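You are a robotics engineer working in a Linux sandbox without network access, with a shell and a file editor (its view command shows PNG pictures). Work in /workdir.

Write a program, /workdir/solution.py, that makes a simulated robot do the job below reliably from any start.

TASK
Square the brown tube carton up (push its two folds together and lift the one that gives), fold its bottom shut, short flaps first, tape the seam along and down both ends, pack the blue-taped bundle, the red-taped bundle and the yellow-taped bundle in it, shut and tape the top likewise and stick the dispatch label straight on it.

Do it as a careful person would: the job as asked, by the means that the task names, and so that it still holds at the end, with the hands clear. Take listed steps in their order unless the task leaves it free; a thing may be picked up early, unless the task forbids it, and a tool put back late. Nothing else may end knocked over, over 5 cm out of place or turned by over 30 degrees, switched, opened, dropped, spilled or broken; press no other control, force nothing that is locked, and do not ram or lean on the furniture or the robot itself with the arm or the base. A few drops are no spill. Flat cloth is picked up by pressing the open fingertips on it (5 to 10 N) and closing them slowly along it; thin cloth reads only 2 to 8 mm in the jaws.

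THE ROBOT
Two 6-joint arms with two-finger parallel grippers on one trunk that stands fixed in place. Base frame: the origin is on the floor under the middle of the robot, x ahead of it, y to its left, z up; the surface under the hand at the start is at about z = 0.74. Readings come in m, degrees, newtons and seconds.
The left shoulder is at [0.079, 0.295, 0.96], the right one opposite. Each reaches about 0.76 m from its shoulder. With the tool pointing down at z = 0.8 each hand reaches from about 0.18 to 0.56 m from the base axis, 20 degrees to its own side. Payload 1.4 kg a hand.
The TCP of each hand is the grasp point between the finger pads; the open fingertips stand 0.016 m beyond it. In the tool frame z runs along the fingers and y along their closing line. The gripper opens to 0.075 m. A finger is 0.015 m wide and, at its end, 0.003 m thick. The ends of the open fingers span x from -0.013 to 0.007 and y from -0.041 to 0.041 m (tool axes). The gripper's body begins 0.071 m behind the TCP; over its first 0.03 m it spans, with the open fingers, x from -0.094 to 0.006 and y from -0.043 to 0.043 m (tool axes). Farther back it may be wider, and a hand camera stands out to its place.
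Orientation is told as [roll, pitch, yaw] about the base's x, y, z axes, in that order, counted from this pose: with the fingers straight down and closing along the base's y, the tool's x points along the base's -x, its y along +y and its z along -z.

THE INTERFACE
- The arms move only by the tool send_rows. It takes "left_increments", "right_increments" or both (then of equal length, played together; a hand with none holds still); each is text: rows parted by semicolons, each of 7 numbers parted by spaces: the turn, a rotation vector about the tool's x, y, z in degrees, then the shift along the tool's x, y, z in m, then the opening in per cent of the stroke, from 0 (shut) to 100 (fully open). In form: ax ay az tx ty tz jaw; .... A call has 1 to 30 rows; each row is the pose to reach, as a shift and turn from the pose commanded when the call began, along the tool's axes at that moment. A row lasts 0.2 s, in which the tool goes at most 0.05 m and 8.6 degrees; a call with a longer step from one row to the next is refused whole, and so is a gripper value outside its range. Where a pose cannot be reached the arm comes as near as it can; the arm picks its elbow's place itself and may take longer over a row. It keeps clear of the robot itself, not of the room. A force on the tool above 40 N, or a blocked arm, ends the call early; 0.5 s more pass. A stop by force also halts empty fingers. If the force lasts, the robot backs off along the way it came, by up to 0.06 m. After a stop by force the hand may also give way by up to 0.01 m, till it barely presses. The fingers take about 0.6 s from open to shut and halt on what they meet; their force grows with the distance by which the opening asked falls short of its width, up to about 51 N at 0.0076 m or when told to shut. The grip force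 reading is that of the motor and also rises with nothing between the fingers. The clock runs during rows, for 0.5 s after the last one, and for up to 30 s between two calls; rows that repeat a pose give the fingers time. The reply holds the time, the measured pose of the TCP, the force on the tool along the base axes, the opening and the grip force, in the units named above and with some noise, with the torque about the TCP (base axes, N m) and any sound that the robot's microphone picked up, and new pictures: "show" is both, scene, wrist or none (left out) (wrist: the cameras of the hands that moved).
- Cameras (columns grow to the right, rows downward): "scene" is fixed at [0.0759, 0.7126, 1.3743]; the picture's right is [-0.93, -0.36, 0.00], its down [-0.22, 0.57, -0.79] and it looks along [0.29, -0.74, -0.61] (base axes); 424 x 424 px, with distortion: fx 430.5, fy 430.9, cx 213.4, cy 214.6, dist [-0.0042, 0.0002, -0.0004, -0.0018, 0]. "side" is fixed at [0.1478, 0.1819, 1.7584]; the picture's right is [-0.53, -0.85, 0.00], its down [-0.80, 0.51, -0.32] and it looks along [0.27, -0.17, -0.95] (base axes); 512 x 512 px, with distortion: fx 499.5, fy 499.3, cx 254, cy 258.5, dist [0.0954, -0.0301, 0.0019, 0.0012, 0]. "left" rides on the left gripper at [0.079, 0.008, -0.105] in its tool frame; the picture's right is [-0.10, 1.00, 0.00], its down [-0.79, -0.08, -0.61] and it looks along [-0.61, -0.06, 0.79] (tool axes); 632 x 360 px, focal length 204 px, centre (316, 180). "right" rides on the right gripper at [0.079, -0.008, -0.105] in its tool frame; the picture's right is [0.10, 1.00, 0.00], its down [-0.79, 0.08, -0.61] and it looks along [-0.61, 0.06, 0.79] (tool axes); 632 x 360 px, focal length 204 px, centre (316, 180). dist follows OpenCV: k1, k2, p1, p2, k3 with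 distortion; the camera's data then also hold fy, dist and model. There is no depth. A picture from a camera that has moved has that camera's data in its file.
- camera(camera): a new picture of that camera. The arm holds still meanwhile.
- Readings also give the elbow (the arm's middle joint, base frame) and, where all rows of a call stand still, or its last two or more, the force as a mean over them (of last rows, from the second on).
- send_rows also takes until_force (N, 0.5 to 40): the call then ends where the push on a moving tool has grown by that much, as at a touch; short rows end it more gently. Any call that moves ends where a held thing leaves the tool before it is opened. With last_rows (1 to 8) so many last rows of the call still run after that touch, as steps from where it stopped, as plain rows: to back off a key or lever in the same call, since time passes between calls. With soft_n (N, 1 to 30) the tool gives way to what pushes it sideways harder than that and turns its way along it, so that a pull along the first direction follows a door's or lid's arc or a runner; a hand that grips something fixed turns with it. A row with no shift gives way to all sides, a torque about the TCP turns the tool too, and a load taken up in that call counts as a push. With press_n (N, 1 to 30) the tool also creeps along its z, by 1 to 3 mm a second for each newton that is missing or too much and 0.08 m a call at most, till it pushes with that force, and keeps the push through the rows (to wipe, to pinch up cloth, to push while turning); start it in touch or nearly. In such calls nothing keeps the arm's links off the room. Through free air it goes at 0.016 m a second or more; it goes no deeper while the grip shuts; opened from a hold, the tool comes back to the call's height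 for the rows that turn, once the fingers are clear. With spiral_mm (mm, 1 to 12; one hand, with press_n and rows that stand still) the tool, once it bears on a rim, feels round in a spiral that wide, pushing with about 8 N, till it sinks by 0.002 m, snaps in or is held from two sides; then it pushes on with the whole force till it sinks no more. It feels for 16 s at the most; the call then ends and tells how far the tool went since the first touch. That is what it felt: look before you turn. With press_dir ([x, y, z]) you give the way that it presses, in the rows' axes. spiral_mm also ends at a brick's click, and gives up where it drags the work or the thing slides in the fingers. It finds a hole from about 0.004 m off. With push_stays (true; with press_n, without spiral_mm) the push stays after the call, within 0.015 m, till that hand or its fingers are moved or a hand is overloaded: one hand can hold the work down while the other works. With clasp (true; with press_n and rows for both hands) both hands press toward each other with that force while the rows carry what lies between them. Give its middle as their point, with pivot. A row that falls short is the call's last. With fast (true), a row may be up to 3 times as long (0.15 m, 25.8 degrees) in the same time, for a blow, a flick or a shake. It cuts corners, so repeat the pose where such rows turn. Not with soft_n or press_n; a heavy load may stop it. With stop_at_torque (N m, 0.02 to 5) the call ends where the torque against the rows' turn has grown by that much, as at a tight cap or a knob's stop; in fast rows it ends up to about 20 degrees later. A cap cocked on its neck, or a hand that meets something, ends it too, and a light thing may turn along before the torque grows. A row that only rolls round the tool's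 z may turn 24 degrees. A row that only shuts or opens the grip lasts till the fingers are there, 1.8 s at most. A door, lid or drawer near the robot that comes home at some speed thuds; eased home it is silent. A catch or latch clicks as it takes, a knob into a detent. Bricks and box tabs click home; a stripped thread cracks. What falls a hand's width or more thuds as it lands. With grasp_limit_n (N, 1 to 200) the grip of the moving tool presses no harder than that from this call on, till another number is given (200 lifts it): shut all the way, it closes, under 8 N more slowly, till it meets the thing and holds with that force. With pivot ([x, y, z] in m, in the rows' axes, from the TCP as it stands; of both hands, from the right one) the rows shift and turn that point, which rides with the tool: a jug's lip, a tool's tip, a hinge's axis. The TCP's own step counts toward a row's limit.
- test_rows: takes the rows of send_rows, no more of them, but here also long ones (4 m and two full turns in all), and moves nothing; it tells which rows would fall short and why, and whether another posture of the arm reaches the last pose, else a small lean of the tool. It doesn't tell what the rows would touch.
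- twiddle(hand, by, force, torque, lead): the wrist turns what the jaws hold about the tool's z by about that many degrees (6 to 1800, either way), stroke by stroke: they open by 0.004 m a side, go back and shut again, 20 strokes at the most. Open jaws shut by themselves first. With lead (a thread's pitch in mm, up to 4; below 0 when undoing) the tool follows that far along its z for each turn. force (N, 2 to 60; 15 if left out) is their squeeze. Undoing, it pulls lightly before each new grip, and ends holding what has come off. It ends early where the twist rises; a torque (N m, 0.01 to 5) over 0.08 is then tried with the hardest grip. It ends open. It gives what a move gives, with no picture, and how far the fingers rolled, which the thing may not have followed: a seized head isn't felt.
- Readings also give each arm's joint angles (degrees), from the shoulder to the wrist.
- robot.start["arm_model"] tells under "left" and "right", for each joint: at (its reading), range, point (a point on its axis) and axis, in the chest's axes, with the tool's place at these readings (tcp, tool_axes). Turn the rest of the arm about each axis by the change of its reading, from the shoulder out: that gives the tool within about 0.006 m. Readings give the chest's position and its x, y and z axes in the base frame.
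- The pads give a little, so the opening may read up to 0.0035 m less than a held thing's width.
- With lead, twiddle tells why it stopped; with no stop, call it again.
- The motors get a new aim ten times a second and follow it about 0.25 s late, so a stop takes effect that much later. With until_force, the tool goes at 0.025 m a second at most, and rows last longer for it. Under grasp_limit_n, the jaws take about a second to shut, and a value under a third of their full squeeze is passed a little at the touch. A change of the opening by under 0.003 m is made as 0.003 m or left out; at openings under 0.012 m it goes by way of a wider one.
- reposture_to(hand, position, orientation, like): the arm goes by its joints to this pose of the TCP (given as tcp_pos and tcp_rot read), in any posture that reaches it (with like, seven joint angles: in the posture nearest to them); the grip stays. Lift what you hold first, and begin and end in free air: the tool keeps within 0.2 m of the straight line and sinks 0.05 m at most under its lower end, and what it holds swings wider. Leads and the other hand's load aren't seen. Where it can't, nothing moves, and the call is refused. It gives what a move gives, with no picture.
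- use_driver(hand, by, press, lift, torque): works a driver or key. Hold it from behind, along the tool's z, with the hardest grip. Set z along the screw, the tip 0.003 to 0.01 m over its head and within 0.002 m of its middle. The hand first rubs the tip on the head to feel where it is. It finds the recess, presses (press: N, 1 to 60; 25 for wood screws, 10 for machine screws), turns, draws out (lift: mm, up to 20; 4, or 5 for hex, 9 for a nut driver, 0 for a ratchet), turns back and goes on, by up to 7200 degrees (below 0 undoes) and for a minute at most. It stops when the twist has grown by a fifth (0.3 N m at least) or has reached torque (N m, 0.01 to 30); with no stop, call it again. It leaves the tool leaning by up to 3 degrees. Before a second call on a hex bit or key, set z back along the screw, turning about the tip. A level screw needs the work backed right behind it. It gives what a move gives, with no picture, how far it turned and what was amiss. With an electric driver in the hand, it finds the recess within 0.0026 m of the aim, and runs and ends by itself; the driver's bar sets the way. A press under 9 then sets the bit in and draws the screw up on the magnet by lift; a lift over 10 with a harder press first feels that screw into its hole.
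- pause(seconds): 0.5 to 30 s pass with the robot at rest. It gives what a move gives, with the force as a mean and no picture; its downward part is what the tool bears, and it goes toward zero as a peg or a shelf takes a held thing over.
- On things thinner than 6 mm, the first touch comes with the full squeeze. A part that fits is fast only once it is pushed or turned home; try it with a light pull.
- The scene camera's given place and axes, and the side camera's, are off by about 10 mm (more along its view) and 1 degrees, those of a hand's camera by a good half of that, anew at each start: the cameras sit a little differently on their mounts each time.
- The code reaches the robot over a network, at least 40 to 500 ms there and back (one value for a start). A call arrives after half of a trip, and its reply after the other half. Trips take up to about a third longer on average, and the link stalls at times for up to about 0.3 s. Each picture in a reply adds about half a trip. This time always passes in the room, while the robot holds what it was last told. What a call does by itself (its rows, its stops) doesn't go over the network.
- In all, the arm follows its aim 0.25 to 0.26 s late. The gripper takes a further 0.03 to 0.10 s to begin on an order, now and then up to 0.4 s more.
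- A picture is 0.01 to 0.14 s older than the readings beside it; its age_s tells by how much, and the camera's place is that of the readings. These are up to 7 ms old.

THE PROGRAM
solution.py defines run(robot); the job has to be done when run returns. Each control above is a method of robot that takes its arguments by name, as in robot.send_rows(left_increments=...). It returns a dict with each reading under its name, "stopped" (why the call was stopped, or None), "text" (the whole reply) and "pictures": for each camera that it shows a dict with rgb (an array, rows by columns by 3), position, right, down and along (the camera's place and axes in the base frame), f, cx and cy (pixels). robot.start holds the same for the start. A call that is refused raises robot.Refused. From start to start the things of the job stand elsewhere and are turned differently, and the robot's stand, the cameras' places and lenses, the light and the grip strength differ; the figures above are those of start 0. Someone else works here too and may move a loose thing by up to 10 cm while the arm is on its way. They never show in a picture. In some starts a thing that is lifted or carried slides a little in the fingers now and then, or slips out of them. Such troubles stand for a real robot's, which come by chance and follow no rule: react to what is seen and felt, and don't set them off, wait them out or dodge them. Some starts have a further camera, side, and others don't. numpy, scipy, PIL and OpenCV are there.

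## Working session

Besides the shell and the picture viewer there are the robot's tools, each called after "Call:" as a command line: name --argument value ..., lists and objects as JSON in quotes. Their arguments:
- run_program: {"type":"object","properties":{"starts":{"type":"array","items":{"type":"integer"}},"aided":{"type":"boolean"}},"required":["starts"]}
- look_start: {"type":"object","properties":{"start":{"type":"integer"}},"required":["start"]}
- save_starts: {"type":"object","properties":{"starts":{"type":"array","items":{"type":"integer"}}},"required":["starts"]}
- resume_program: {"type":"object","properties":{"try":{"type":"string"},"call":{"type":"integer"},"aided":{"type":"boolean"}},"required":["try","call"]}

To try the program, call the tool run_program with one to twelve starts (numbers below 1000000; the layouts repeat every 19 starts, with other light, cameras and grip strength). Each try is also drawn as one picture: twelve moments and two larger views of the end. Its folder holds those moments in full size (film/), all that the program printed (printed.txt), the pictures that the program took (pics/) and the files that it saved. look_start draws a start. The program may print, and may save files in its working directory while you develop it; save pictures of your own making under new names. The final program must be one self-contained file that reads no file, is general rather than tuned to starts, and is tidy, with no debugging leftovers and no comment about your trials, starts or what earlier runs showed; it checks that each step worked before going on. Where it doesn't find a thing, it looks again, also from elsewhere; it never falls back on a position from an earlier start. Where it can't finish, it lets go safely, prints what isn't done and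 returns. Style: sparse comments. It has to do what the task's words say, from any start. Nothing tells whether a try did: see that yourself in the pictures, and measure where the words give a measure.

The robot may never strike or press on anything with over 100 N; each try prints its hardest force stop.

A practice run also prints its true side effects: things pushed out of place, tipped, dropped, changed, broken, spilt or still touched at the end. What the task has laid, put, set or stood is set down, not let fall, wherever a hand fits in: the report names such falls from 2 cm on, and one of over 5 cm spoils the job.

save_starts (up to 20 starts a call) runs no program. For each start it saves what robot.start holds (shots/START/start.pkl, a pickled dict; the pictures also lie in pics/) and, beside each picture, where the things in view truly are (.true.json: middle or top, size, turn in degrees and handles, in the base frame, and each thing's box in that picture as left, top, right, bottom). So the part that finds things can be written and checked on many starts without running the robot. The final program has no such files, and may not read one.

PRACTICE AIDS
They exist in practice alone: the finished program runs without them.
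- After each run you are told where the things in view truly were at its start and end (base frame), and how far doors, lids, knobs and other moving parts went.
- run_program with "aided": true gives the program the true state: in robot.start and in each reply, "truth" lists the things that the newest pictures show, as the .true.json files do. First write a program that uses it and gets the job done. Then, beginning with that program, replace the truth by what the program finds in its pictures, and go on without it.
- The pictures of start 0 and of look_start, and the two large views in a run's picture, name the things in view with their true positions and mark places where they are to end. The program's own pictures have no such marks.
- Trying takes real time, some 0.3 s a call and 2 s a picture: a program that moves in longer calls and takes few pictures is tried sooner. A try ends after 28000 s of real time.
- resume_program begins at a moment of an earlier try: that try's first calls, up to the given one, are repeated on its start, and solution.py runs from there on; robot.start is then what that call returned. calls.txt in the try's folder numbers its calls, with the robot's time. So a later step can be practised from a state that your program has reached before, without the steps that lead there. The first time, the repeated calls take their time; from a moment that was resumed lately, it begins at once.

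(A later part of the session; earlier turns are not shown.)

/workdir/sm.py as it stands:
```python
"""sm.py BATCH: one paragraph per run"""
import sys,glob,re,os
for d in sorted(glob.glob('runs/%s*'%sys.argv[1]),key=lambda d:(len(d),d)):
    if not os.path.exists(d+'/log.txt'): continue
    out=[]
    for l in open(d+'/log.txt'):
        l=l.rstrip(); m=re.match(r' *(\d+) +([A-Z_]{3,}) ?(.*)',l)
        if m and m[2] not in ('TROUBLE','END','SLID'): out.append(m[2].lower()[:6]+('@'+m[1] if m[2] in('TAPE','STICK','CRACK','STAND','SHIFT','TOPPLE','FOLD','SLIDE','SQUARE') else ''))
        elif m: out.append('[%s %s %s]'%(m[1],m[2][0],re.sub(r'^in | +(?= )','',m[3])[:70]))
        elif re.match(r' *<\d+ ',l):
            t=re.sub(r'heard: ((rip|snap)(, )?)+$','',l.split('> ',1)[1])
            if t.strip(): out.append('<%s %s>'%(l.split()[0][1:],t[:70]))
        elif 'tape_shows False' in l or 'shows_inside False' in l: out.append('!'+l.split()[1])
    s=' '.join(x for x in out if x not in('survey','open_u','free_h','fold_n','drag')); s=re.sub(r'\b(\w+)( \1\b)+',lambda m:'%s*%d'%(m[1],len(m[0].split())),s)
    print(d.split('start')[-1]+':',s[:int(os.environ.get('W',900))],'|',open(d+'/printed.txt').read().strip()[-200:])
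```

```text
truly, at the start (base frame, m): brown tube carton middle [0.345, -0.054, 0.742], turned -101.0 degrees; blue-taped bundle middle [0.341, 0.131, 0.758], turned -95.0 degrees; brown tube carton inside top [0.301, -0.046, 0.823], turned -101.0 degrees; red-taped bundle middle [0.407, 0.256, 0.758], turned -101.0 degrees; yellow-taped bundle middle [0.415, 0.342, 0.758], turned 91.0 degrees; dispatch label middle [0.518, -0.234, 0.815], turned -88.0 degrees; brown tube carton left bottom flap middle [0.267, 0.002, 0.748], turned to 0.0 degrees (shut 90.0, open 0.0); brown tube carton front bottom flap middle [0.255, -0.037, 0.742], turned to 0.0 degrees (shut 90.0, open 0.0); brown tube carton left wall middle [0.352, -0.015, 0.748], turned to 2.0 degrees (shut 90.0, open 0.0); brown tube carton back bottom flap middle [0.225, -0.194, 0.751], turned to 0.0 degrees (shut 90.0, open 0.0); brown tube carton back wall middle [0.315, -0.211, 0.751], turned to 178.0 degrees (shut 90.0, open 0.0); brown tube carton left top flap middle [0.438, -0.031, 0.748], turned to 0.0 degrees (shut 90.0, open 0.0); brown tube carton front top flap middle [0.434, -0.071, 0.742], turned to 0.0 degrees (shut 90.0, open 0.0); brown tube carton back top flap middle [0.404, -0.228, 0.751], turned to 0.0 degrees (shut 90.0, open 0.0); leaflet middle [0.652, 0.084, 0.873], turned -92.0 degrees; label feeder middle [0.543, -0.233, 0.777], turned -88.0 degrees
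truly, at the end (base frame, m): brown tube carton middle [0.337, -0.112, 0.792], turned 141.0 degrees; dispatch label middle [0.355, -0.076, 0.845], turned -129.0 degrees; blue tape gun middle [0.343, -0.448, 0.769], turned 5.0 degrees; brown tube carton front top flap middle [0.363, -0.08, 0.843], turned to 90.1 degrees (shut 90.0, open 0.0); brown tube carton left top flap middle [0.452, -0.1, 0.839], turned to 89.8 degrees (shut 90.0, open 0.0); label feeder middle [0.544, -0.233, 0.777], turned -88.0 degrees; brown tube carton left wall middle [0.483, -0.125, 0.792], turned to 89.8 degrees (shut 90.0, open 0.0); brown tube carton front bottom flap middle [0.363, -0.08, 0.742], turned to 90.0 degrees (shut 90.0, open 0.0); brown tube carton right wall middle [0.295, 0.029, 0.792], turned to 89.8 degrees (shut 90.0, open 0.0); brown tube carton right top flap middle [0.326, 0.003, 0.839], turned to 89.8 degrees (shut 90.0, open 0.0); brown tube carton back top flap middle [0.415, -0.016, 0.843], turned to 90.1 degrees (shut 90.0, open 0.0)
truly, parts that move: brown tube carton left bottom flap turns from 90 (shut) to 0 (open) degrees: 0 at the start, -0.9 to 128.2 on the way, 89.7 at the end; brown tube carton front bottom flap turns from 90 (shut) to 0 (open) degrees: 0 at the start, -12 to 90.3 on the way, 90 at the end; brown tube carton left wall turns from 90 (shut) to 0 (open) degrees: 2 at the start, 2 to 121 on the way, 89.8 at the end; brown tube carton back bottom flap turns from 90 (shut) to 0 (open) degrees: 0 at the start, -9.2 to 90.3 on the way, 90 at the end; brown tube carton back wall turns from 90 (shut) to 0 (open) degrees: 178 at the start, 59 to 178 on the way, 90.2 at the end; brown tube carton left top flap turns from 90 (shut) to 0 (open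) degrees: 0 at the start, -1.5 to 102.2 on the way, 89.8 at the end; brown tube carton front top flap turns from 90 (shut) to 0 (open) degrees: 0 at the start, -16.1 to 90.3 on the way, 90.1 at the end; brown tube carton back top flap turns from 90 (shut) to 0 (open) degrees: 0 at the start, -2.2 to 90.3 on the way, 90.1 at the end

start 39: the program ran to its end; ended at 1410 s after 724 calls; force stops 0; side effects: none; picture: runs/141_start39/film.png
truly, at the start (base frame, m): brown tube carton middle [0.331, -0.141, 0.742], turned -77.0 degrees; blue-taped bundle middle [0.366, 0.041, 0.758], turned -94.0 degrees; brown tube carton inside top [0.287, -0.151, 0.823], turned -77.0 degrees; red-taped bundle middle [0.408, 0.126, 0.758], turned -92.0 degrees; yellow-taped bundle middle [0.42, 0.266, 0.758], turned 133.0 degrees; dispatch label middle [0.587, -0.348, 0.815], turned -93.0 degrees; brown tube carton left wall middle [0.322, -0.102, 0.748], turned to 2.0 degrees (shut 90.0, open 0.0); brown tube carton back wall middle [0.366, -0.297, 0.751], turned to 178.0 degrees (shut 90.0, open 0.0); brown tube carton front top flap middle [0.42, -0.12, 0.742], turned to 0.0 degrees (shut 90.0, open 0.0); brown tube carton front bottom flap middle [0.241, -0.161, 0.742], turned to 0.0 degrees (shut 90.0, open 0.0); brown tube carton left top flap middle [0.407, -0.082, 0.748], turned to 0.0 degrees (shut 90.0, open 0.0); brown tube carton left bottom flap middle [0.236, -0.121, 0.748], turned to 0.0 degrees (shut 90.0, open 0.0); brown tube carton back top flap middle [0.455, -0.276, 0.751], turned to 0.0 degrees (shut 90.0, open 0.0); brown tube carton back bottom flap middle [0.277, -0.317, 0.751], turned to 0.0 degrees (shut 90.0, open 0.0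); ball bearing middle [0.045, 0.43, 0.744], turned 180.0 degrees; label feeder middle [0.613, -0.349, 0.777], turned -93.0 degrees
truly, at the end (base frame, m): brown tube carton middle [0.304, -0.192, 0.792], turned 119.0 degrees; dispatch label middle [0.34, -0.166, 0.845], turned 24.0 degrees; brown tube carton left top flap middle [0.415, -0.222, 0.839], turned to 89.8 degrees (shut 90.0, open 0.0); brown tube carton front top flap middle [0.34, -0.172, 0.843], turned to 90.1 degrees (shut 90.0, open 0.0); brown tube carton left wall middle [0.435, -0.258, 0.792], turned to 89.8 degrees (shut 90.0, open 0.0); blue tape gun middle [0.394, -0.546, 0.769], turned 5.0 degrees; brown tube carton back top flap middle [0.411, -0.131, 0.843], turned to 90.1 degrees (shut 90.0, open 0.0); ball bearing middle [0.045, 0.43, 0.744], turned 180.0 degrees; brown tube carton right top flap middle [0.336, -0.081, 0.839], turned to 89.8 degrees (shut 90.0, open 0.0); fibre vane middle [-0.028, 0.446, 0.755], turned 0.0 degrees; brown tube carton back wall middle [0.447, -0.111, 0.792], turned to 90.2 degrees (shut 90.0, open 0.0); nylon parts holder middle [-0.028, 0.492, 0.756], turned 180.0 degrees; label feeder middle [0.613, -0.349, 0.777], turned -93.0 degrees; brown tube carton right wall middle [0.316, -0.045, 0.792], turned to 89.8 degrees (shut 90.0, open 0.0)
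truly, parts that move: brown tube carton left wall turns from 90 (shut) to 0 (open) degrees: 2 at the start, 2 to 120.7 on the way, 89.8 at the end; brown tube carton back wall turns from 90 (shut) to 0 (open) degrees: 178 at the start, 59.3 to 178 on the way, 90.2 at the end; brown tube carton front top flap turns from 90 (shut) to 0 (open) degrees: 0 at the start, -5.1 to 90.3 on the way, 90.1 at the end; brown tube carton front bottom flap turns from 90 (shut) to 0 (open) degrees: 0 at the start, -2.3 to 90.3 on the way, 90 at the end; brown tube carton left top flap turns from 90 (shut) to 0 (open) degrees: 0 at the start, -2.8 to 104.9 on the way, 89.8 at the end; brown tube carton left bottom flap turns from 90 (shut) to 0 (open) degrees: 0 at the start, 0 to 110.8 on the way, 89.7 at the end; brown tube carton back top flap turns from 90 (shut) to 0 (open) degrees: 0 at the start, -2.9 to 90.3 on the way, 90.1 at the end; brown tube carton back bottom flap turns from 90 (shut) to 0 (open) degrees: 0 at the start, -11.1 to 90.3 on the way, 90 at the end

start 40: the program ran to its end; ended at 1501 s after 855 calls; force stops 0; side effects: none; picture: runs/141_start40/film.png
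truly, at the start (base frame, m): brown tube carton middle [0.389, -0.238, 0.742], turned -90.0 degrees; blue-taped bundle middle [0.552, -0.115, 0.758], turned 7.0 degrees; brown tube carton inside top [0.344, -0.237, 0.823], turned -90.0 degrees; red-taped bundle middle [0.377, 0.029, 0.758], turned -84.0 degrees; yellow-taped bundle middle [0.332, 0.158, 0.758], turned -116.0 degrees; dispatch label middle [0.56, -0.427, 0.815], turned -106.0 degrees; brown tube carton back bottom flap middle [0.297, -0.397, 0.751], turned to 0.0 degrees (shut 90.0, open 0.0); brown tube carton front bottom flap middle [0.298, -0.237, 0.742], turned to 0.0 degrees (shut 90.0, open 0.0); brown tube carton left bottom flap middle [0.302, -0.197, 0.748], turned to 0.0 degrees (shut 90.0, open 0.0); brown tube carton back wall middle [0.388, -0.397, 0.751], turned to 178.0 degrees (shut 90.0, open 0.0); brown tube carton left wall middle [0.389, -0.197, 0.748], turned to 2.0 degrees (shut 90.0, open 0.0); brown tube carton back top flap middle [0.479, -0.398, 0.751], turned to 0.0 degrees (shut 90.0, open 0.0); brown tube carton front top flap middle [0.48, -0.238, 0.742], turned to 0.0 degrees (shut 90.0, open 0.0); brown tube carton left top flap middle [0.477, -0.198, 0.748], turned to 0.0 degrees (shut 90.0, open 0.0); blue tape gun middle [0.393, -0.598, 0.769], turned 5.0 degrees; label feeder middle [0.585, -0.434, 0.777], turned -106.0 degrees
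truly, at the end (base frame, m): brown tube carton middle [0.393, -0.153, 0.792], turned 145.0 degrees; dispatch label middle [0.414, -0.116, 0.845], turned -124.0 degrees; blue tape gun middle [0.392, -0.596, 0.769], turned 5.0 degrees; brown tube carton front top flap middle [0.417, -0.12, 0.843], turned to 90.2 degrees (shut 90.0, open 0.0); label feeder middle [0.586, -0.434, 0.777], turned -105.0 degrees; brown tube carton left top flap middle [0.507, -0.133, 0.839], turned to 89.9 degrees (shut 90.0, open 0.0); brown tube carton right top flap middle [0.375, -0.039, 0.839], turned to 89.9 degrees (shut 90.0, open 0.0); brown tube carton front bottom flap middle [0.417, -0.12, 0.742], turned to 90.0 degrees (shut 90.0, open 0.0); brown tube carton left wall middle [0.54, -0.156, 0.792], turned to 89.8 degrees (shut 90.0, open 0.0); brown tube carton back top flap middle [0.464, -0.052, 0.843], turned to 90.1 degrees (shut 90.0, open 0.0); brown tube carton right wall middle [0.341, -0.015, 0.792], turned to 89.8 degrees (shut 90.0, open 0.0)
truly, parts that move: brown tube carton back bottom flap turns from 90 (shut) to 0 (open) degrees: 0 at the start, -8.6 to 90.3 on the way, 90 at the end; brown tube carton front bottom flap turns from 90 (shut) to 0 (open) degrees: 0 at the start, -1.5 to 90.3 on the way, 90 at the end; brown tube carton left bottom flap turns from 90 (shut) to 0 (open) degrees: 0 at the start, -1.5 to 131.3 on the way, 89.7 at the end; brown tube carton back wall turns from 90 (shut) to 0 (open) degrees: 178 at the start, 61.2 to 178 on the way, 90.2 at the end; brown tube carton left wall turns from 90 (shut) to 0 (open) degrees: 2 at the start, 2 to 118.8 on the way, 89.8 at the end; brown tube carton back top flap turns from 90 (shut) to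 0 (open) degrees: 0 at the start, -1.5 to 90.3 on the way, 90.1 at the end; brown tube carton front top flap turns from 90 (shut) to 0 (open) degrees: 0 at the start, -8 to 90.3 on the way, 90.2 at the end; brown tube carton left top flap turns from 90 (shut) to 0 (open) degrees: 0 at the start, -1.5 to 104.7 on the way, 89.9 at the end

start 41: the program ran to its end; ended at 1646 s after 856 calls; force stops 1, the hardest at 40 N; side effects: none; picture: runs/141_start41/film.png
truly, at the start (base frame, m): brown tube carton middle [0.482, 0.205, 0.742], turned -42.0 degrees; blue-taped bundle middle [0.378, 0.347, 0.758], turned -43.0 degrees; brown tube carton inside top [0.452, 0.172, 0.823], turned -42.0 degrees; red-taped bundle middle [0.323, 0.437, 0.758], turned -38.0 degrees; yellow-taped bundle middle [0.235, 0.526, 0.758], turned -31.0 degrees; dispatch label middle [0.759, 0.217, 0.815], turned -45.0 degrees; brown tube carton left bottom flap middle [0.393, 0.168, 0.748], turned to 0.0 degrees (shut 90.0, open 0.0); brown tube carton front bottom flap middle [0.42, 0.138, 0.742], turned to 0.0 degrees (shut 90.0, open 0.0); brown tube carton left wall middle [0.452, 0.232, 0.748], turned to 2.0 degrees (shut 90.0, open 0.0); brown tube carton back bottom flap middle [0.538, 0.03, 0.751], turned to 0.0 degrees (shut 90.0, open 0.0); brown tube carton left top flap middle [0.511, 0.297, 0.748], turned to 0.0 degrees (shut 90.0, open 0.0); brown tube carton back wall middle [0.6, 0.098, 0.751], turned to 178.0 degrees (shut 90.0, open 0.0); leaflet middle [0.601, 0.538, 0.873], turned -47.0 degrees; brown tube carton front top flap middle [0.543, 0.273, 0.742], turned to 0.0 degrees (shut 90.0, open 0.0)
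truly, at the end (base frame, m): brown tube carton middle [0.514, -0.012, 0.871], turned -24.0 degrees; blue-taped bundle middle [0.205, 0.691, 0.758], turned 85.0 degrees; brown tube carton inside top [0.547, 0.063, 0.916], turned -24.0 degrees; red-taped bundle middle [0.323, 0.745, 0.758], turned 83.0 degrees; yellow-taped bundle middle [0.235, 0.526, 0.758], turned -31.0 degrees; dispatch label middle [0.759, 0.217, 0.815], turned -45.0 degrees; blue tape gun middle [0.631, -0.171, 0.769], turned -43.0 degrees; brown tube carton front top flap middle [0.514, -0.012, 0.78], turned to 0.6 degrees (shut 90.0, open 0.0); brown tube carton right wall middle [0.659, 0.013, 0.871], turned to 89.8 degrees (shut 90.0, open 0.0); brown tube carton right top flap middle [0.658, 0.013, 0.784], turned to 0.5 degrees (shut 90.0, open 0.0); brown tube carton front bottom flap middle [0.53, 0.025, 0.922], turned to 90.2 degrees (shut 90.0, open 0.0); brown tube carton right bottom flap middle [0.621, 0.03, 0.918], turned to 90.0 degrees (shut 90.0, open 0.0); brown tube carton back bottom flap middle [0.564, 0.1, 0.922], turned to 90.3 degrees (shut 90.0, open 0.0); brown tube carton left bottom flap middle [0.473, 0.095, 0.918], turned to 90.0 degrees (shut 90.0, open 0.0); brown tube carton back top flap middle [0.579, 0.135, 0.78], turned to 3.6 degrees (shut 90.0, open 0.0); brown tube carton back wall middle [0.581, 0.137, 0.871], turned to 90.2 degrees (shut 90.0, open 0.0)
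truly, parts that move: brown tube carton left bottom flap turns from 90 (shut) to 0 (open) degrees: 0 at the start, -0.3 to 132.9 on the way, 90 at the end; brown tube carton front bottom flap turns from 90 (shut) to 0 (open) degrees: 0 at the start, -0.6 to 90.3 on the way, 90.2 at the end; brown tube carton left wall turns from 90 (shut) to 0 (open) degrees: 2 at the start, 2 to 120.3 on the way, 89.8 at the end; brown tube carton back bottom flap turns from 90 (shut) to 0 (open) degrees: 0 at the start, -8.2 to 90.3 on the way, 90.3 at the end; brown tube carton left top flap turns from 90 (shut) to 0 (open) degrees: 0 at the start, -1.1 to 2.5 on the way, -0.7 at the end; brown tube carton back wall turns from 90 (shut) to 0 (open) degrees: 178 at the start, 59.7 to 178 on the way, 90.2 at the end; brown tube carton front top flap turns from 90 (shut) to 0 (open) degrees: 0 at the start, -0.7 to 3.2 on the way, 0.6 at the end; brown tube carton back top flap turns from 90 (shut) to 0 (open) degrees: 0 at the start, 0 to 6 on the way, 3.6 at the end
TROUBLE close the tape does not run along the seam and down both ends

start 45: the program ran to its end; ended at 1501 s after 797 calls; force stops 0; side effects: none; picture: runs/141_start45/film.png
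truly, at the start (base frame, m): brown tube carton middle [0.505, -0.138, 0.742], turned -95.0 degrees; blue-taped bundle middle [0.547, 0.083, 0.758], turned -86.0 degrees; brown tube carton inside top [0.461, -0.134, 0.823], turned -95.0 degrees; red-taped bundle middle [0.535, 0.157, 0.758], turned -92.0 degrees; yellow-taped bundle middle [0.539, 0.31, 0.758], turned 20.0 degrees; dispatch label middle [0.714, -0.306, 0.815], turned -117.0 degrees; brown tube carton back bottom flap middle [0.4, -0.289, 0.751], turned to 0.0 degrees (shut 90.0, open 0.0); brown tube carton front bottom flap middle [0.414, -0.13, 0.742], turned to 0.0 degrees (shut 90.0, open 0.0); brown tube carton left bottom flap middle [0.422, -0.09, 0.748], turned to 0.0 degrees (shut 90.0, open 0.0); brown tube carton back wall middle [0.49, -0.297, 0.751], turned to 178.0 degrees (shut 90.0, open 0.0); brown tube carton left wall middle [0.509, -0.098, 0.748], turned to 2.0 degrees (shut 90.0, open 0.0); ball bearing middle [0.145, 0.48, 0.744], turned 180.0 degrees; brown tube carton back top flap middle [0.581, -0.306, 0.751], turned to 0.0 degrees (shut 90.0, open 0.0); brown tube carton front top flap middle [0.596, -0.147, 0.742], turned to 0.0 degrees (shut 90.0, open 0.0); brown tube carton left top flap middle [0.596, -0.106, 0.748], turned to 0.0 degrees (shut 90.0, open 0.0); blue tape gun middle [0.493, -0.498, 0.769], turned 5.0 degrees
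truly, at the end (base frame, m): brown tube carton middle [0.407, -0.135, 0.792], turned 145.0 degrees; dispatch label middle [0.425, -0.098, 0.845], turned -124.0 degrees; ball bearing middle [0.145, 0.48, 0.744], turned 180.0 degrees; blue tape gun middle [0.494, -0.497, 0.769], turned 5.0 degrees; brown tube carton front top flap middle [0.431, -0.101, 0.843], turned to 90.1 degrees (shut 90.0, open 0.0); brown tube carton left top flap middle [0.521, -0.113, 0.839], turned to 89.8 degrees (shut 90.0, open 0.0); brown tube carton front bottom flap middle [0.431, -0.101, 0.742], turned to 90.0 degrees (shut 90.0, open 0.0); brown tube carton right top flap middle [0.387, -0.021, 0.839], turned to 89.9 degrees (shut 90.0, open 0.0); brown tube carton left wall middle [0.554, -0.136, 0.792], turned to 89.8 degrees (shut 90.0, open 0.0); brown tube carton back top flap middle [0.477, -0.033, 0.843], turned to 90.1 degrees (shut 90.0, open 0.0)
truly, parts that move: brown tube carton back bottom flap turns from 90 (shut) to 0 (open) degrees: 0 at the start, -8.6 to 90.3 on the way, 90 at the end; brown tube carton front bottom flap turns from 90 (shut) to 0 (open) degrees: 0 at the start, -0.7 to 90.3 on the way, 90 at the end; brown tube carton left bottom flap turns from 90 (shut) to 0 (open) degrees: 0 at the start, -0.1 to 130.1 on the way, 89.7 at the end; brown tube carton back wall turns from 90 (shut) to 0 (open) degrees: 178 at the start, 62.1 to 178 on the way, 90.2 at the end; brown tube carton left wall turns from 90 (shut) to 0 (open) degrees: 2 at the start, 2 to 117.9 on the way, 89.8 at the end; brown tube carton back top flap turns from 90 (shut) to 0 (open) degrees: 0 at the start, -0.7 to 90.3 on the way, 90.1 at the end; brown tube carton front top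 flap turns from 90 (shut) to 0 (open) degrees: 0 at the start, -1.8 to 90.3 on the way, 90.1 at the end; brown tube carton left top flap turns from 90 (shut) to 0 (open) degrees: 0 at the start, -0.9 to 102 on the way, 89.8 at the end

start 46: the program ran to its end; ended at 1199 s after 663 calls; force stops 0; side effects: none; picture: runs/141_start46/film.png
truly, at the start (base frame, m): brown tube carton middle [0.302, 0.017, 0.742], turned -69.0 degrees; blue-taped bundle middle [0.514, 0.013, 0.758], turned 179.0 degrees; brown tube carton inside top [0.26, 0.001, 0.823], turned -69.0 degrees; red-taped bundle middle [0.318, 0.242, 0.758], turned -58.0 degrees; yellow-taped bundle middle [0.358, 0.366, 0.758], turned -95.0 degrees; dispatch label middle [0.572, -0.189, 0.815], turned -111.0 degrees; brown tube carton front bottom flap middle [0.217, -0.016, 0.742], turned to 0.0 degrees (shut 90.0, open 0.0); brown tube carton left bottom flap middle [0.206, 0.023, 0.748], turned to 0.0 degrees (shut 90.0, open 0.0); brown tube carton left wall middle [0.287, 0.055, 0.748], turned to 2.0 degrees (shut 90.0, open 0.0); brown tube carton back bottom flap middle [0.275, -0.165, 0.751], turned to 0.0 degrees (shut 90.0, open 0.0); brown tube carton back wall middle [0.36, -0.131, 0.751], turned to 178.0 degrees (shut 90.0, open 0.0); brown tube carton left top flap middle [0.369, 0.087, 0.748], turned to 0.0 degrees (shut 90.0, open 0.0); brown tube carton right bottom flap middle [0.294, -0.201, 0.745], turned to -0.0 degrees (shut 90.0, open 0.0); brown tube carton right wall middle [0.375, -0.169, 0.745], turned to 2.0 degrees (shut 90.0, open 0.0); brown tube carton front top flap middle [0.387, 0.051, 0.742], turned to 0.0 degrees (shut 90.0,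 open 0.0); brown tube carton back top flap middle [0.445, -0.098, 0.751], turned to 0.0 degrees (shut 90.0, open 0.0)
truly, at the end (base frame, m): brown tube carton middle [0.31, 0.007, 0.792], turned 85.0 degrees; blue-taped bundle middle [0.361, -0.006, 0.765], turned 178.0 degrees; brown tube carton inside top [0.392, 0.0, 0.748], turned 85.0 degrees; red-taped bundle middle [0.375, 0.601, 0.758], turned -156.0 degrees; yellow-taped bundle middle [0.432, 0.67, 0.758], turned -156.0 degrees; dispatch label middle [0.572, -0.189, 0.815], turned -111.0 degrees; brown tube carton front top flap middle [0.309, 0.007, 0.884], turned to -1.4 degrees (shut 90.0, open 0.0); brown tube carton right top flap middle [0.402, 0.121, 0.88], turned to 0.8 degrees (shut 90.0, open 0.0); brown tube carton left top flap middle [0.382, -0.122, 0.88], turned to -1.4 degrees (shut 90.0, open 0.0); brown tube carton back top flap middle [0.473, -0.006, 0.884], turned to 1.0 degrees (shut 90.0, open 0.0); brown tube carton right wall middle [0.402, 0.122, 0.792], turned to 89.8 degrees (shut 90.0, open 0.0); brown tube carton left wall middle [0.382, -0.121, 0.792], turned to 89.8 degrees (shut 90.0, open 0.0); brown tube carton right bottom flap middle [0.399, 0.081, 0.745], turned to 89.7 degrees (shut 90.0, open 0.0); brown tube carton front bottom flap middle [0.351, 0.004, 0.742], turned to 90.0 degrees (shut 90.0, open 0.0); brown tube carton back wall middle [0.473, -0.006, 0.792], turned to 90.2 degrees (shut 90.0, open 0.0); brown tube carton left bottom flap middle [0.385, -0.08, 0.745], turned to 89.7 degrees (shut 90.0, open 0.0)
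truly, parts that move: brown tube carton front bottom flap turns from 90 (shut) to 0 (open) degrees: 0 at the start, -1.8 to 90.3 on the way, 90 at the end; brown tube carton left bottom flap turns from 90 (shut) to 0 (open) degrees: 0 at the start, -0.8 to 124.9 on the way, 89.7 at the end; brown tube carton left wall turns from 90 (shut) to 0 (open) degrees: 2 at the start, 2 to 123.1 on the way, 89.8 at the end; brown tube carton back bottom flap turns from 90 (shut) to 0 (open) degrees: 0 at the start, -9.2 to 90.3 on the way, 90 at the end; brown tube carton back wall turns from 90 (shut) to 0 (open) degrees: 178 at the start, 56.9 to 178 on the way, 90.2 at the end; brown tube carton left top flap turns from 90 (shut) to 0 (open) degrees: 0 at the start, -3.9 to 4.9 on the way, -1.4 at the end; brown tube carton right bottom flap turns from 90 (shut) to 0 (open) degrees: -0 at the start, -0 to 114.4 on the way, 89.7 at the end; brown tube carton right wall turns from 90 (shut) to 0 (open) degrees: 2 at the start, 2 to 123.1 on the way, 89.8 at the end
TROUBLE pack there is no room for the arms

start 47: the program ran to its end; ended at 1245 s after 754 calls; force stops 1, the hardest at 40 N; side effects: none; picture: runs/141_start47/film.png
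truly, at the start (base frame, m): brown tube carton middle [0.253, -0.202, 0.742], turned -90.0 degrees; blue-taped bundle middle [0.388, -0.02, 0.758], turned -97.0 degrees; brown tube carton inside top [0.208, -0.202, 0.823], turned -90.0 degrees; red-taped bundle middle [0.38, 0.065, 0.758], turned -90.0 degrees; yellow-taped bundle middle [0.444, 0.207, 0.758], turned 140.0 degrees; dispatch label middle [0.524, -0.435, 0.815], turned -92.0 degrees; brown tube carton back top flap middle [0.343, -0.362, 0.751], turned to 0.0 degrees (shut 90.0, open 0.0); brown tube carton back wall middle [0.252, -0.362, 0.751], turned to 178.0 degrees (shut 90.0, open 0.0); brown tube carton front top flap middle [0.344, -0.203, 0.742], turned to 0.0 degrees (shut 90.0, open 0.0); brown tube carton left top flap middle [0.34, -0.162, 0.748], turned to 0.0 degrees (shut 90.0, open 0.0); brown tube carton left wall middle [0.253, -0.162, 0.748], turned to 2.0 degrees (shut 90.0, open 0.0); brown tube carton back bottom flap middle [0.161, -0.362, 0.751], turned to 0.0 degrees (shut 90.0, open 0.0); brown tube carton front bottom flap middle [0.161, -0.202, 0.742], turned to 0.0 degrees (shut 90.0, open 0.0); brown tube carton left bottom flap middle [0.165, -0.162, 0.748], turned to 0.0 degrees (shut 90.0, open 0.0); label feeder middle [0.55, -0.436, 0.777], turned -92.0 degrees; blue tape gun middle [0.343, -0.598, 0.769], turned 5.0 degrees
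truly, at the end (base frame, m): brown tube carton middle [0.315, -0.212, 0.792], turned 120.0 degrees; dispatch label middle [0.355, -0.183, 0.845], turned 28.0 degrees; brown tube carton left top flap middle [0.426, -0.241, 0.839], turned to 89.9 degrees (shut 90.0, open 0.0); brown tube carton front top flap middle [0.35, -0.192, 0.843], turned to 90.2 degrees (shut 90.0, open 0.0); brown tube carton left wall middle [0.447, -0.276, 0.792], turned to 89.8 degrees (shut 90.0, open 0.0); brown tube carton back top flap middle [0.421, -0.15, 0.843], turned to 90.1 degrees (shut 90.0, open 0.0); blue tape gun middle [0.357, -0.615, 0.769], turned 3.0 degrees; brown tube carton right top flap middle [0.345, -0.101, 0.839], turned to 89.9 degrees (shut 90.0, open 0.0); label feeder middle [0.552, -0.436, 0.777], turned -92.0 degrees; brown tube carton back wall middle [0.456, -0.13, 0.792], turned to 90.2 degrees (shut 90.0, open 0.0); brown tube carton right wall middle [0.325, -0.065, 0.792], turned to 89.8 degrees (shut 90.0, open 0.0)
truly, parts that move: brown tube carton back top flap turns from 90 (shut) to 0 (open) degrees: 0 at the start, -0.8 to 90.3 on the way, 90.1 at the end; brown tube carton back wall turns from 90 (shut) to 0 (open) degrees: 178 at the start, 60.6 to 178 on the way, 90.2 at the end; brown tube carton front top flap turns from 90 (shut) to 0 (open) degrees: 0 at the start, -4.9 to 90.3 on the way, 90.2 at the end; brown tube carton left top flap turns from 90 (shut) to 0 (open) degrees: 0 at the start, -3 to 104.2 on the way, 89.9 at the end; brown tube carton left wall turns from 90 (shut) to 0 (open) degrees: 2 at the start, 2 to 119.4 on the way, 89.8 at the end; brown tube carton back bottom flap turns from 90 (shut) to 0 (open) degrees: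 0 at the start, -10.2 to 90.3 on the way, 90 at the end; brown tube carton front bottom flap turns from 90 (shut) to 0 (open) degrees: 0 at the start, -1 to 90.3 on the way, 90 at the end; brown tube carton left bottom flap turns from 90 (shut) to 0 (open) degrees: 0 at the start, -0.3 to 130.6 on the way, 89.7 at the end

start 49: the program ran to its end; ended at 1561 s after 821 calls; force stops 0; side effects: none; picture: runs/141_start49/film.png
truly, at the start (base frame, m): brown tube carton middle [0.424, 0.156, 0.742], turned -45.0 degrees; blue-taped bundle middle [0.343, 0.336, 0.758], turned -46.0 degrees; brown tube carton inside top [0.393, 0.124, 0.823], turned -45.0 degrees; red-taped bundle middle [0.293, 0.385, 0.758], turned -45.0 degrees; yellow-taped bundle middle [0.22, 0.469, 0.758], turned 139.0 degrees; dispatch label middle [0.732, 0.166, 0.815], turned -45.0 degrees; brown tube carton left bottom flap middle [0.334, 0.122, 0.748], turned to 0.0 degrees (shut 90.0, open 0.0); brown tube carton front bottom flap middle [0.36, 0.091, 0.742], turned to 0.0 degrees (shut 90.0, open 0.0); brown tube carton left wall middle [0.396, 0.184, 0.748], turned to 2.0 degrees (shut 90.0, open 0.0); brown tube carton back bottom flap middle [0.473, -0.022, 0.751], turned to 0.0 degrees (shut 90.0, open 0.0); brown tube carton left top flap middle [0.458, 0.246, 0.748], turned to 0.0 degrees (shut 90.0, open 0.0); brown tube carton right bottom flap middle [0.504, -0.048, 0.745], turned to -0.0 degrees (shut 90.0, open 0.0); brown tube carton back wall middle [0.537, 0.043, 0.751], turned to 178.0 degrees (shut 90.0, open 0.0); brown tube carton front top flap middle [0.489, 0.22, 0.742], turned to 0.0 degrees (shut 90.0, open 0.0); brown tube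 carton right wall middle [0.566, 0.014, 0.745], turned to 2.0 degrees (shut 90.0, open 0.0); leaflet middle [0.611, 0.483, 0.873], turned -45.0 degrees
truly, at the end (base frame, m): brown tube carton middle [0.364, -0.006, 0.792], turned 139.0 degrees; dispatch label middle [0.393, 0.029, 0.845], turned -133.0 degrees; brown tube carton right wall middle [0.324, 0.136, 0.792], turned to 89.8 degrees (shut 90.0, open 0.0); brown tube carton right top flap middle [0.355, 0.11, 0.839], turned to 89.8 degrees (shut 90.0, open 0.0); brown tube carton back top flap middle [0.443, 0.088, 0.843], turned to 90.1 degrees (shut 90.0, open 0.0); leaflet middle [0.612, 0.487, 0.873], turned -46.0 degrees; brown tube carton back wall middle [0.47, 0.119, 0.792], turned to 90.2 degrees (shut 90.0, open 0.0); brown tube carton front top flap middle [0.39, 0.025, 0.843], turned to 90.1 degrees (shut 90.0, open 0.0)
truly, parts that move: brown tube carton left bottom flap turns from 90 (shut) to 0 (open) degrees: 0 at the start, -0.8 to 129.5 on the way, 89.7 at the end; brown tube carton front bottom flap turns from 90 (shut) to 0 (open) degrees: 0 at the start, -0.6 to 90.3 on the way, 90 at the end; brown tube carton left wall turns from 90 (shut) to 0 (open) degrees: 2 at the start, 2 to 118.3 on the way, 89.8 at the end; brown tube carton back bottom flap turns from 90 (shut) to 0 (open) degrees: 0 at the start, -6.7 to 90.3 on the way, 90 at the end; brown tube carton left top flap turns from 90 (shut) to 0 (open) degrees: 0 at the start, -3 to 108.9 on the way, 89.8 at the end; brown tube carton right bottom flap turns from 90 (shut) to 0 (open) degrees: -0 at the start, -0.2 to 113.3 on the way, 89.7 at the end; brown tube carton back wall turns from 90 (shut) to 0 (open)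 degrees: 178 at the start, 61.7 to 178 on the way, 90.2 at the end; brown tube carton front top flap turns from 90 (shut) to 0 (open) degrees: 0 at the start, -15.7 to 90.3 on the way, 90.1 at the end

start 52: the program ran to its end; ended at 1355 s after 850 calls; force stops 0; side effects: none; picture: runs/141_start52/film.png
truly, at the start (base frame, m): brown tube carton middle [0.292, -0.147, 0.742], turned -76.0 degrees; blue-taped bundle middle [0.398, 0.022, 0.758], turned -91.0 degrees; brown tube carton inside top [0.249, -0.158, 0.823], turned -76.0 degrees; red-taped bundle middle [0.347, 0.113, 0.758], turned -91.0 degrees; yellow-taped bundle middle [0.364, 0.231, 0.758], turned -56.0 degrees; dispatch label middle [0.584, -0.354, 0.815], turned -87.0 degrees; brown tube carton back wall middle [0.331, -0.302, 0.751], turned to 178.0 degrees (shut 90.0, open 0.0); brown tube carton back bottom flap middle [0.242, -0.325, 0.751], turned to 0.0 degrees (shut 90.0, open 0.0); brown tube carton back top flap middle [0.42, -0.28, 0.751], turned to 0.0 degrees (shut 90.0, open 0.0); brown tube carton left wall middle [0.282, -0.108, 0.748], turned to 2.0 degrees (shut 90.0, open 0.0); brown tube carton front bottom flap middle [0.204, -0.169, 0.742], turned to 0.0 degrees (shut 90.0, open 0.0); brown tube carton front top flap middle [0.381, -0.125, 0.742], turned to 0.0 degrees (shut 90.0, open 0.0); brown tube carton left bottom flap middle [0.198, -0.13, 0.748], turned to 0.0 degrees (shut 90.0, open 0.0); brown tube carton left top flap middle [0.367, -0.087, 0.748], turned to 0.0 degrees (shut 90.0, open 0.0); blue tape gun middle [0.343, -0.548, 0.769], turned 5.0 degrees; label feeder middle [0.61, -0.352, 0.777], turned -87.0 degrees
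truly, at the end (base frame, m): brown tube carton middle [0.309, -0.203, 0.792], turned 120.0 degrees; dispatch label middle [0.345, -0.178, 0.845], turned 27.0 degrees; brown tube carton front top flap middle [0.344, -0.183, 0.843], turned to 90.1 degrees (shut 90.0, open 0.0); brown tube carton left top flap middle [0.421, -0.233, 0.839], turned to 89.8 degrees (shut 90.0, open 0.0); blue tape gun middle [0.346, -0.544, 0.769], turned 6.0 degrees; brown tube carton left wall middle [0.441, -0.268, 0.792], turned to 89.9 degrees (shut 90.0, open 0.0); brown tube carton back top flap middle [0.416, -0.142, 0.843], turned to 90.1 degrees (shut 90.0, open 0.0); brown tube carton right top flap middle [0.34, -0.092, 0.839], turned to 89.8 degrees (shut 90.0, open 0.0); brown tube carton back wall middle [0.451, -0.122, 0.792], turned to 90.1 degrees (shut 90.0, open 0.0); brown tube carton right wall middle [0.32, -0.057, 0.792], turned to 89.9 degrees (shut 90.0, open 0.0); label feeder middle [0.611, -0.352, 0.777], turned -87.0 degrees
truly, parts that move: brown tube carton back wall turns from 90 (shut) to 0 (open) degrees: 178 at the start, 55 to 178 on the way, 90.1 at the end; brown tube carton back bottom flap turns from 90 (shut) to 0 (open) degrees: 0 at the start, -8.3 to 90.3 on the way, 90 at the end; brown tube carton back top flap turns from 90 (shut) to 0 (open) degrees: 0 at the start, -14 to 90.3 on the way, 90.1 at the end; brown tube carton left wall turns from 90 (shut) to 0 (open) degrees: 2 at the start, 2 to 125 on the way, 89.9 at the end; brown tube carton front bottom flap turns from 90 (shut) to 0 (open) degrees: 0 at the start, -1.3 to 90.3 on the way, 90 at the end; brown tube carton front top flap turns from 90 (shut) to 0 (open) degrees: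 0 at the start, -5.4 to 90.3 on the way, 90.1 at the end; brown tube carton left bottom flap turns from 90 (shut) to 0 (open) degrees: 0 at the start, 0 to 132.2 on the way, 89.7 at the end; brown tube carton left top flap turns from 90 (shut) to 0 (open) degrees: 0 at the start, -1.6 to 107.7 on the way, 89.8 at the end
```

```bash
cd /workdir && python3 sm.py 141 | cut -c1-420 | head -70; python3 th.py 141 | cut -c1-220 | head -50
```

```text
35: park*3 slide@102 crack@117 square@144 stand@163 crease <184 the left wrist leant on something, up to 6 N> <185 the left wrist leant on something, up to 4 N> spread crease trap roll_i haul flatte tape@284 turn_g lay_ta topple@380 stand@396 put_in*3 crease*2 trap roll_i haul flatte tape@582 lay_ta [662 T lay_tape: the tape does not run along the seam and down both ends] tape@671 lay_ta stick@746 take_l lay_la wipe 
36: park*3 slide@103 crack@118 square@146 stand@166 crease*2 trap roll_i haul flatte tape@277 turn_g lay_ta slide@372 topple@386 stand@408 put_in !shows_inside [486 T put_in: the blue bundle is nowhere to be seen] put_in [540 T check: the blue bundle is nowhere to be seen] put_in [593 T check: the blue bundle is nowhere to be seen] put_in [646 T check: the blue bundle is nowhere to be seen] put_in [699 T check: the b
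37: park*3 slide@103 crack@119 square@144 stand@163 crease <185 the left wrist leant on something, up to 6 N> crease trap roll_i haul flatte tape@270 turn_g lay_ta slide@368 topple@382 stand@404 put_in*3 crease*2 trap roll_i haul flatte tape@590 lay_ta stick@669 take_l lay_la wipe finish turn_g [735 E t=1249 cpu=137 MB=266] | 
38: park*3 slide@102 crack@117 slide@146 slide@160 slide@173 crack@186 <194 stopped in row 6 (right hand): the force on the tool passed its limit > [194 T move: a move was cut short (stopped in row 6 (right hand): the for] crack@204 square@232 stand@251 [259 T stand: the flap is not in the fingers] slide@268 slide@288 slide@301 crack@314 <333 stopped in row 3 (right hand): the held thing left the tool; the comma> squ
39: park*3 slide@103 crack@118 square@144 stand@163 crease*2 trap roll_i haul flatte tape@269 turn_g lay_ta slide@365 topple@379 stand@395 put_in*3 crease*2 trap roll_i haul flatte tape@581 lay_ta stick@660 take_l lay_la wipe finish turn_g [724 E t=1410 cpu=139 MB=270] | 
40: park*3 slide@111 crack@126 square@152 stand@171 crease <193 the left wrist leant on something, up to 7 N> <194 the left wrist leant on something, up to 4 N> crease [203 T crease: the carton is not where it was] crease trap roll_i haul flatte tape@292 turn_g lay_ta [387 T lay_tape: the tape does not run along the seam and down both ends] tape@397 lay_ta slide@472 topple@486 stand@502 put_in*3 crease*2 trap roll_i 
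41: park*3 slide@85 slide@100 crack@113 square@140 stand@159 [167 T stand: the flap is not in the fingers] stand@177 crease*2 trap roll_i haul flatte tape@283 turn_g <290 stopped in row 3 (right hand): the force on the tool passed its limit > [290 T move: a move was cut short (stopped in row 3 (right hand): the for] tape@299 turn_g*2 lay_ta <387 the left upper arm leant on something, up to 6 N> <388 the left upper ar
45: park*3 slide@105 crack@120 square@145 stand@164 crease <185 the left wrist leant on something, up to 6 N> <186 the left wrist leant on something, up to 5 N> crease trap roll_i haul flatte tape@270 turn_g lay_ta topple@366 stand@382 put_in*3 crease*2 trap roll_i haul flatte tape@567 lay_ta [649 T lay_tape: the tape does not run along the seam and down both ends] tape@658 lay_ta stick@732 take_l lay_la wipe finish 
46: park*3 slide@105 crack@120 square@146 <157 the left forearm leant on something, up to 5 N> <158 the left forearm leant on something, up to 4 N> stand@165 [170 T stand: the carton is not where it was] square@179 stand@198 [206 T stand: the flap is not in the fingers] stand@215 [224 T stand: the flap is not in the fingers] stand@239 crease*2 trap roll_i haul flatte tape@346 turn_g lay_ta slide@442 topple@456 stand@
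47: park*3 <95 stopped in row 15 (left hand): the held thing left the tool; the comma> [95 T move: a move was cut short (stopped in row 15 (left hand): the hel] park slide@126 crack@142 square@171 stand@191 crease*2 trap roll_i haul flatte tape@307 lay_ta slide@387 topple@401 stand@423 put_in*3 crease*2 trap roll_i haul flatte tape@604 lay_ta stick@685 take_l <695 stopped in row 1 (right hand): the force on the tool 
49: park*3 slide@84 slide@99 slide@112 crack@125 square@151 stand@171 crease*2 trap roll_i haul flatte tape@277 turn_g lay_ta slide@380 topple@394 stand@410 put_in*3 <490 the left forearm leant on something, up to 5 N> <491 the left forearm leant on something, up to 5 N> crease [501 T crease: a short flap has caught on a long one] spread*2 crease*2 haul trap roll_i haul flatte tape@663 lay_ta stick@742 slide@742 take
52: park*2 [77 T check_grip: the red bundle has slid in the fingers] park*2 slide@130 crack@146 slide@172 slide@186 crack@199 <219 stopped in row 7 (right hand): the held thing left the tool; the comma> square@226 stand@247 crease*2 trap roll_i haul flatte tape@365 turn_g lay_ta slide@461 topple@475 stand@497 put_in <540 the left forearm leant on something, up to 5 N> put_in*2 spread crease <611 the left wrist leant 
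35@311 BU(0.465 -0.077 150.3) sg-5 H15/15 r y3 >22 r y-3 H13/12 r y-9 rr r y-3 rr H-1/7 rr rr y8 H15/15 y8 r y13 r y4 s True
35@593 up(0.444 -0.043 148.1) sg-4 H15/16 r y3 r r y5 H14/15 r y1 r r y1 r H-1/12 rr r y5 H14/15 y3 r r y11 rsr y3 s False
35@681 up(0.445 -0.042 148.2) sg-5 H15/15 r y2 r r y6 H13/13 r y1 r r y3 rr H0/9 rr r y5 r H15/14 y5 r r y12 rsr y4 s True
36@304 BU(0.443 -0.095 149.4) sg-6 H15/14 y1 rr >17 r y2 H13/12 r y-3 r r y1 rr H-1/9 rr r y2 r H14/15 y2 r r y1 r y0 s True
37@299 BU(0.398 -0.132 144.7) sg-6 H15/15 r y3 r >15 r y3 H12/12 r y-3 r r y1 rrr H-0/10 rr r y5 r H16/15 y5 r r y9 r y6 s True
37@601 up(0.406 -0.126 132.7) sg+4 H15/16 r y-8 r r y-4 H14/15 r y-6 r r y-5 rr H-1/3 rr rr y-5 H15/14 y-6 r r y-1 rsr sr y-5 s True
38@608 BU(0.384 -0.039 141.9) sg-5 H19/18 r y5 r r y5 H14/15 r r y0 r r y4 rrr H-2/6 rr rr y8 H16/17 y6 T T y8 r r y9 r s True
38@962 up(0.400 -0.047 140.2) sg+0 H16/17 r y-10 r r y-4 H13/14 r y-7 r r y-6 T T s False
38@1025 up(0.400 -0.047 140.7) sg+0 H15/15 r y-9 r r y-5 H14/13 r y-7 r r y-7 T T s False
38@1083 up(0.400 -0.047 140.5) sg-0 H16/17 r y-9 r r y-5 H14/14 r y-7 r r y-6 r rr H-0/5 rr r y-2 r H15/15 y-1 T T y3 r r y5 rsr s True
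39@296 BU(0.405 -0.011 153.6) sg-3 H17/15 r y0 r >10 r y-1 H13/13 r y-6 r r y-3 rr H-1/2 rr rr y2 H17/16 y0 r r y5 r y-2 s True
39@592 up(0.369 -0.155 119.6) sg-1 H15/15 r y-1 r r y5 H14/14 r y5 r r y3 rr H-0/10 rrr r y3 r H5/7 y2 r r y8 rsr y4 s True
40@319 BU(0.460 -0.067 155.1) sg+5 H15/15 y-7 r >12 y-8 r H13/13 r y-16 r r y-9 rrr H-1/7 rr r y-5 r H15/16 y-7 r r y-7 r y-7 s False
40@407 BU(0.450 -0.064 154.7) sg+6 H15/15 r y-8 >13 >9 r y-4 H13/12 r y-11 r rr y-8 rr H0/8 rr r y-7 r H16/17 y-8 r r y-8 r y-10 s True
40@722 up(0.452 -0.081 145.5) sg-2 H15/15 r y-2 r r y0 H14/14 r y0 r r y2 rr H0/9 rr r y1 r H14/15 y0 r r y-1 r y-1 s True
41@343 BU(0.537 0.057 156.3) sg+1 H19/19 y2 r r y3 H14/15 r y-4 r r y1 rrr H-0/7 r rr y-2 r H5/6 y-4 y4 r y-16 s False
41@431 BU(0.537 0.058 156.3) sg+2 H17/19 y-3 rr r y-2 H13/14 r r y-7 r r y-2 rrr H-1/12 r rr y-2 r H4/4 y-4 y9 r y-14 >3 s False
41@517 BU(0.537 0.058 156.3) sg+3 H17/18 r y6 r y0 H14/13 r y-5 T y-2 T H-0/9 y-1 T T y1 T T r s >7 False
41@593 BU(0.532 0.058 154.5) sg-1 H17/18 y2 r r y2 H14/13 r y-7 r r y-1 r H-1/5 rr rr y0 r H5/10 y-3 >3 r >10 y15 r r y-10 s >4 False
41@705 BU(0.542 0.061 156.0) sg+1 H17/17 y-2 r r y0 r H14/12 r r y-8 r r y-5 rr H-0/7 r rr y-1 r H4/9 y-4 s y16 r y-9 s False
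41@790 BU(0.541 0.061 156.0) sg+1 H18/16 y1 r r y1 r H14/14 r y-7 r r y-1 r H-1/10 rr rr y-1 r H4/3 y-5 s y17 r y-13 s False
45@297 BU(0.459 -0.064 154.6) sg-2 H15/14 y-4 r >8 r y-3 H13/11 r r y-9 r r y-5 rr H-1/10 rr r y-4 r H15/17 y-8 r y-4 r y-7 s True
45@578 up(0.441 -0.068 143.6) sg+0 H15/14 r y-5 r r y-3 H13/14 r y-3 r r y-6 r H-0/9 y-13 H15/15 s y-15 y-10 y-16 False
45@668 up(0.439 -0.074 145.4) sg-5 H14/12 r y3 r r y6 H12/12 r y2 r r y2 rr H-1/9 rr rr y-3 H14/15 y-5 r r y3 rsr y-5 s True
46@373 BU(0.400 -0.034 151.4) sg-9 H19/18 r y1 r r y4 H14/14 r y2 r r y2 rr H-1/7 rr r y3 r H16/16 y3 r r y5 r y2 s True
47@318 BU(0.379 -0.183 137.2) sg-6 H17/18 y5 r r y7 H13/15 r y1 r r y3 rr H0/6 rr rr y6 H14/16 y3 r r y11 r y7 s True
47@616 up(0.381 -0.174 120.3) sg-7 H15/17 rr y7 r r y8 H13/14 r y8 r r y10 rrr H0/11 rr rr y5 H8/10 y9 r r y14 r y10 s True
49@312 BU(0.471 0.049 162.0) sg-7 H15/14 y2 r >15 r y4 H13/11 r y-3 r r y-1 r rr H-0/5 rr r y3 r H17/18 y-3 r r y-3 r y-2 s True
49@674 up(0.500 0.061 162.7) sg-5 H16/16 r y4 r r y7 H13/14 r y5 r r y4 rr H-0/1 rr r y-2 r H14/13 y-7 r r y-7 r y-6 s True
52@392 BU(0.390 -0.162 139.0) sg-9 H14/14 r y5 r >21 r y0 H13/13 r y-3 r r y1 rr H-0/10 rr r y11 r H14/15 y12 r y15 r y13 s True
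52@717 up(0.388 -0.164 118.0) sg-7 H15/15 r y3 r y8 H13/13 r y10 r r y4 rr H-1/10 rrr r y1 r H4/6 y-1 r r y5 rsr y0 s True
```

```bash
cd /workdir && ./rg 141_start36 425 500 200 | head -50; ls runs/141_start36 | head -30; ls runs/141_start36/pics | awk -F_ '$1>=425 && $1<=470' | head -30
```

```text
 426 L[274 403 985.9] f[-0.1 0. -0.3] r1 w59.7 van(-28 530 755 0)
 430 check blue bundle True (0.399 0.503 -17.0) true(0.399 0.500 0.758 -106.0)
 431 L[399 503 759.9] f[-0.3 0.3 -0.3] r1 w59.7 
 432 L[400 502 750.4] f[-0.3 0.2 -0.6] r1 w59.7 
 433 L[399 503 748.9] f[-0.1 0.1 -0.6] r1 w38.4 
 434 L[402 504 778.7] f[-0.2 -0.2 -0.4] r8 w38.4 b(402 500 786 -106)
 435 grip blue bundle [-1.1 -1. 0.1 0.1 -0.5 -0.2] share 0.54 n 47 est [0.403 0.504 0.785] true(0.402 0.500 0.786 -106.0) tilt 1
 435 plan packing 9 [lean=20 near_tilt=8.38 far_tilt=-18.3 middle_tilt=-4.02] 0.2s
 439 inspect True C(0.407 0.047 92.0) c89 f[-1 5 3 3] share [0.94] n 457 true(0.323 0.043 0.792 93.0)
 440 grip blue bundle [-1.1 -1. -0.6 0.2 -0.1 -0.3] share 0.51 n 46 est [0.407 0.026 0.999] true(0.400 0.025 1.000 -177.0) tilt 19
 441 L[363 45 779.6] f[-0. -0. -2.1] r5 w38.4 b(361 44 786 -176)
 442 L[365 45 766.5] f[-0. 0.1 -2.1] r4 w38.4 b(362 44 773 -177)
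 443 L[366 43 758.6] f[-0.4 0.5 0.3] r2 w38.4 b(363 42 766 -177)
 444 L[365 43 758.4] f[-0.4 0.4 0.8] r1 w46.4 b(359 41 765 -177) car(320 42 792 93)
 445 L[407 42 969.1] f[-0.1 0. 1.4] r8 w46.4 
 446 shows_inside False 
 486 TROUBLE in put_in: the blue bundle is nowhere to be seen
 486 FREE_HANDS t=811
 494 locate None C(0.405 0.046 92.2) c91 f[6 3 -2 5] share [0.89, 0.91, 0.78, 0.73, 0.6, 0.57, 0.54] n 421 true(0.320 0.042 0.792 93.0)
 494 plan hauling 54 [lean=68.7 along=0.0904] 0.2s
 494 plan hauling 47 [lean=71 along=0.0932] 0.2s
 494 plan hauling 53 [lean=67.7 along=0.0895] 0.2s
 494 plan hauling 49 [lean=72.7 along=0.0932] 0.2s
 494 plan packing 12 [lean=20 near_tilt=9.38 far_tilt=-18.9 middle_tilt=-4.7] 0.2s
 494 PUT_IN blue bundle 0 t=822
 494 plan taking 27 [facing=0 lean=0] 0.0s
 494 plan taking 27 [facing=0 lean=0] 0.0s
 496 L[324 145 1040.3] f[-0.1 0.1 0.4] r1 w60.0 bea(45 480 744 180) van(-28 496 755 0)
calls.txt
ck_0.pkl
ck_103.pkl
ck_118.pkl
ck_146.pkl
ck_166.pkl
ck_180.pkl
ck_191.pkl
ck_203.pkl
ck_223.pkl
ck_240.pkl
ck_264.pkl
ck_277.pkl
ck_304.pkl
ck_372.pkl
ck_386.pkl
ck_408.pkl
ck_424.pkl
ck_486.pkl
ck_49.pkl
ck_494.pkl
ck_540.pkl
ck_548.pkl
ck_593.pkl
ck_601.pkl
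ck_646.pkl
ck_654.pkl
ck_69.pkl
ck_699.pkl
ck_707.pkl
428_left.json
428_left.png
429_right.json
429_right.png
430_scene.json
430_scene.png
431_side.json
431_side.png
433_left.json
433_left.png
435_right.json
435_right.png
436_scene.json
436_scene.png
437_side.json
437_side.png
441_right.json
441_right.png
442_scene.json
442_scene.png
443_side.json
443_side.png
451_right.json
451_right.png
452_scene.json
452_scene.png
453_side.json
453_side.png
457_left.json
457_left.png
```

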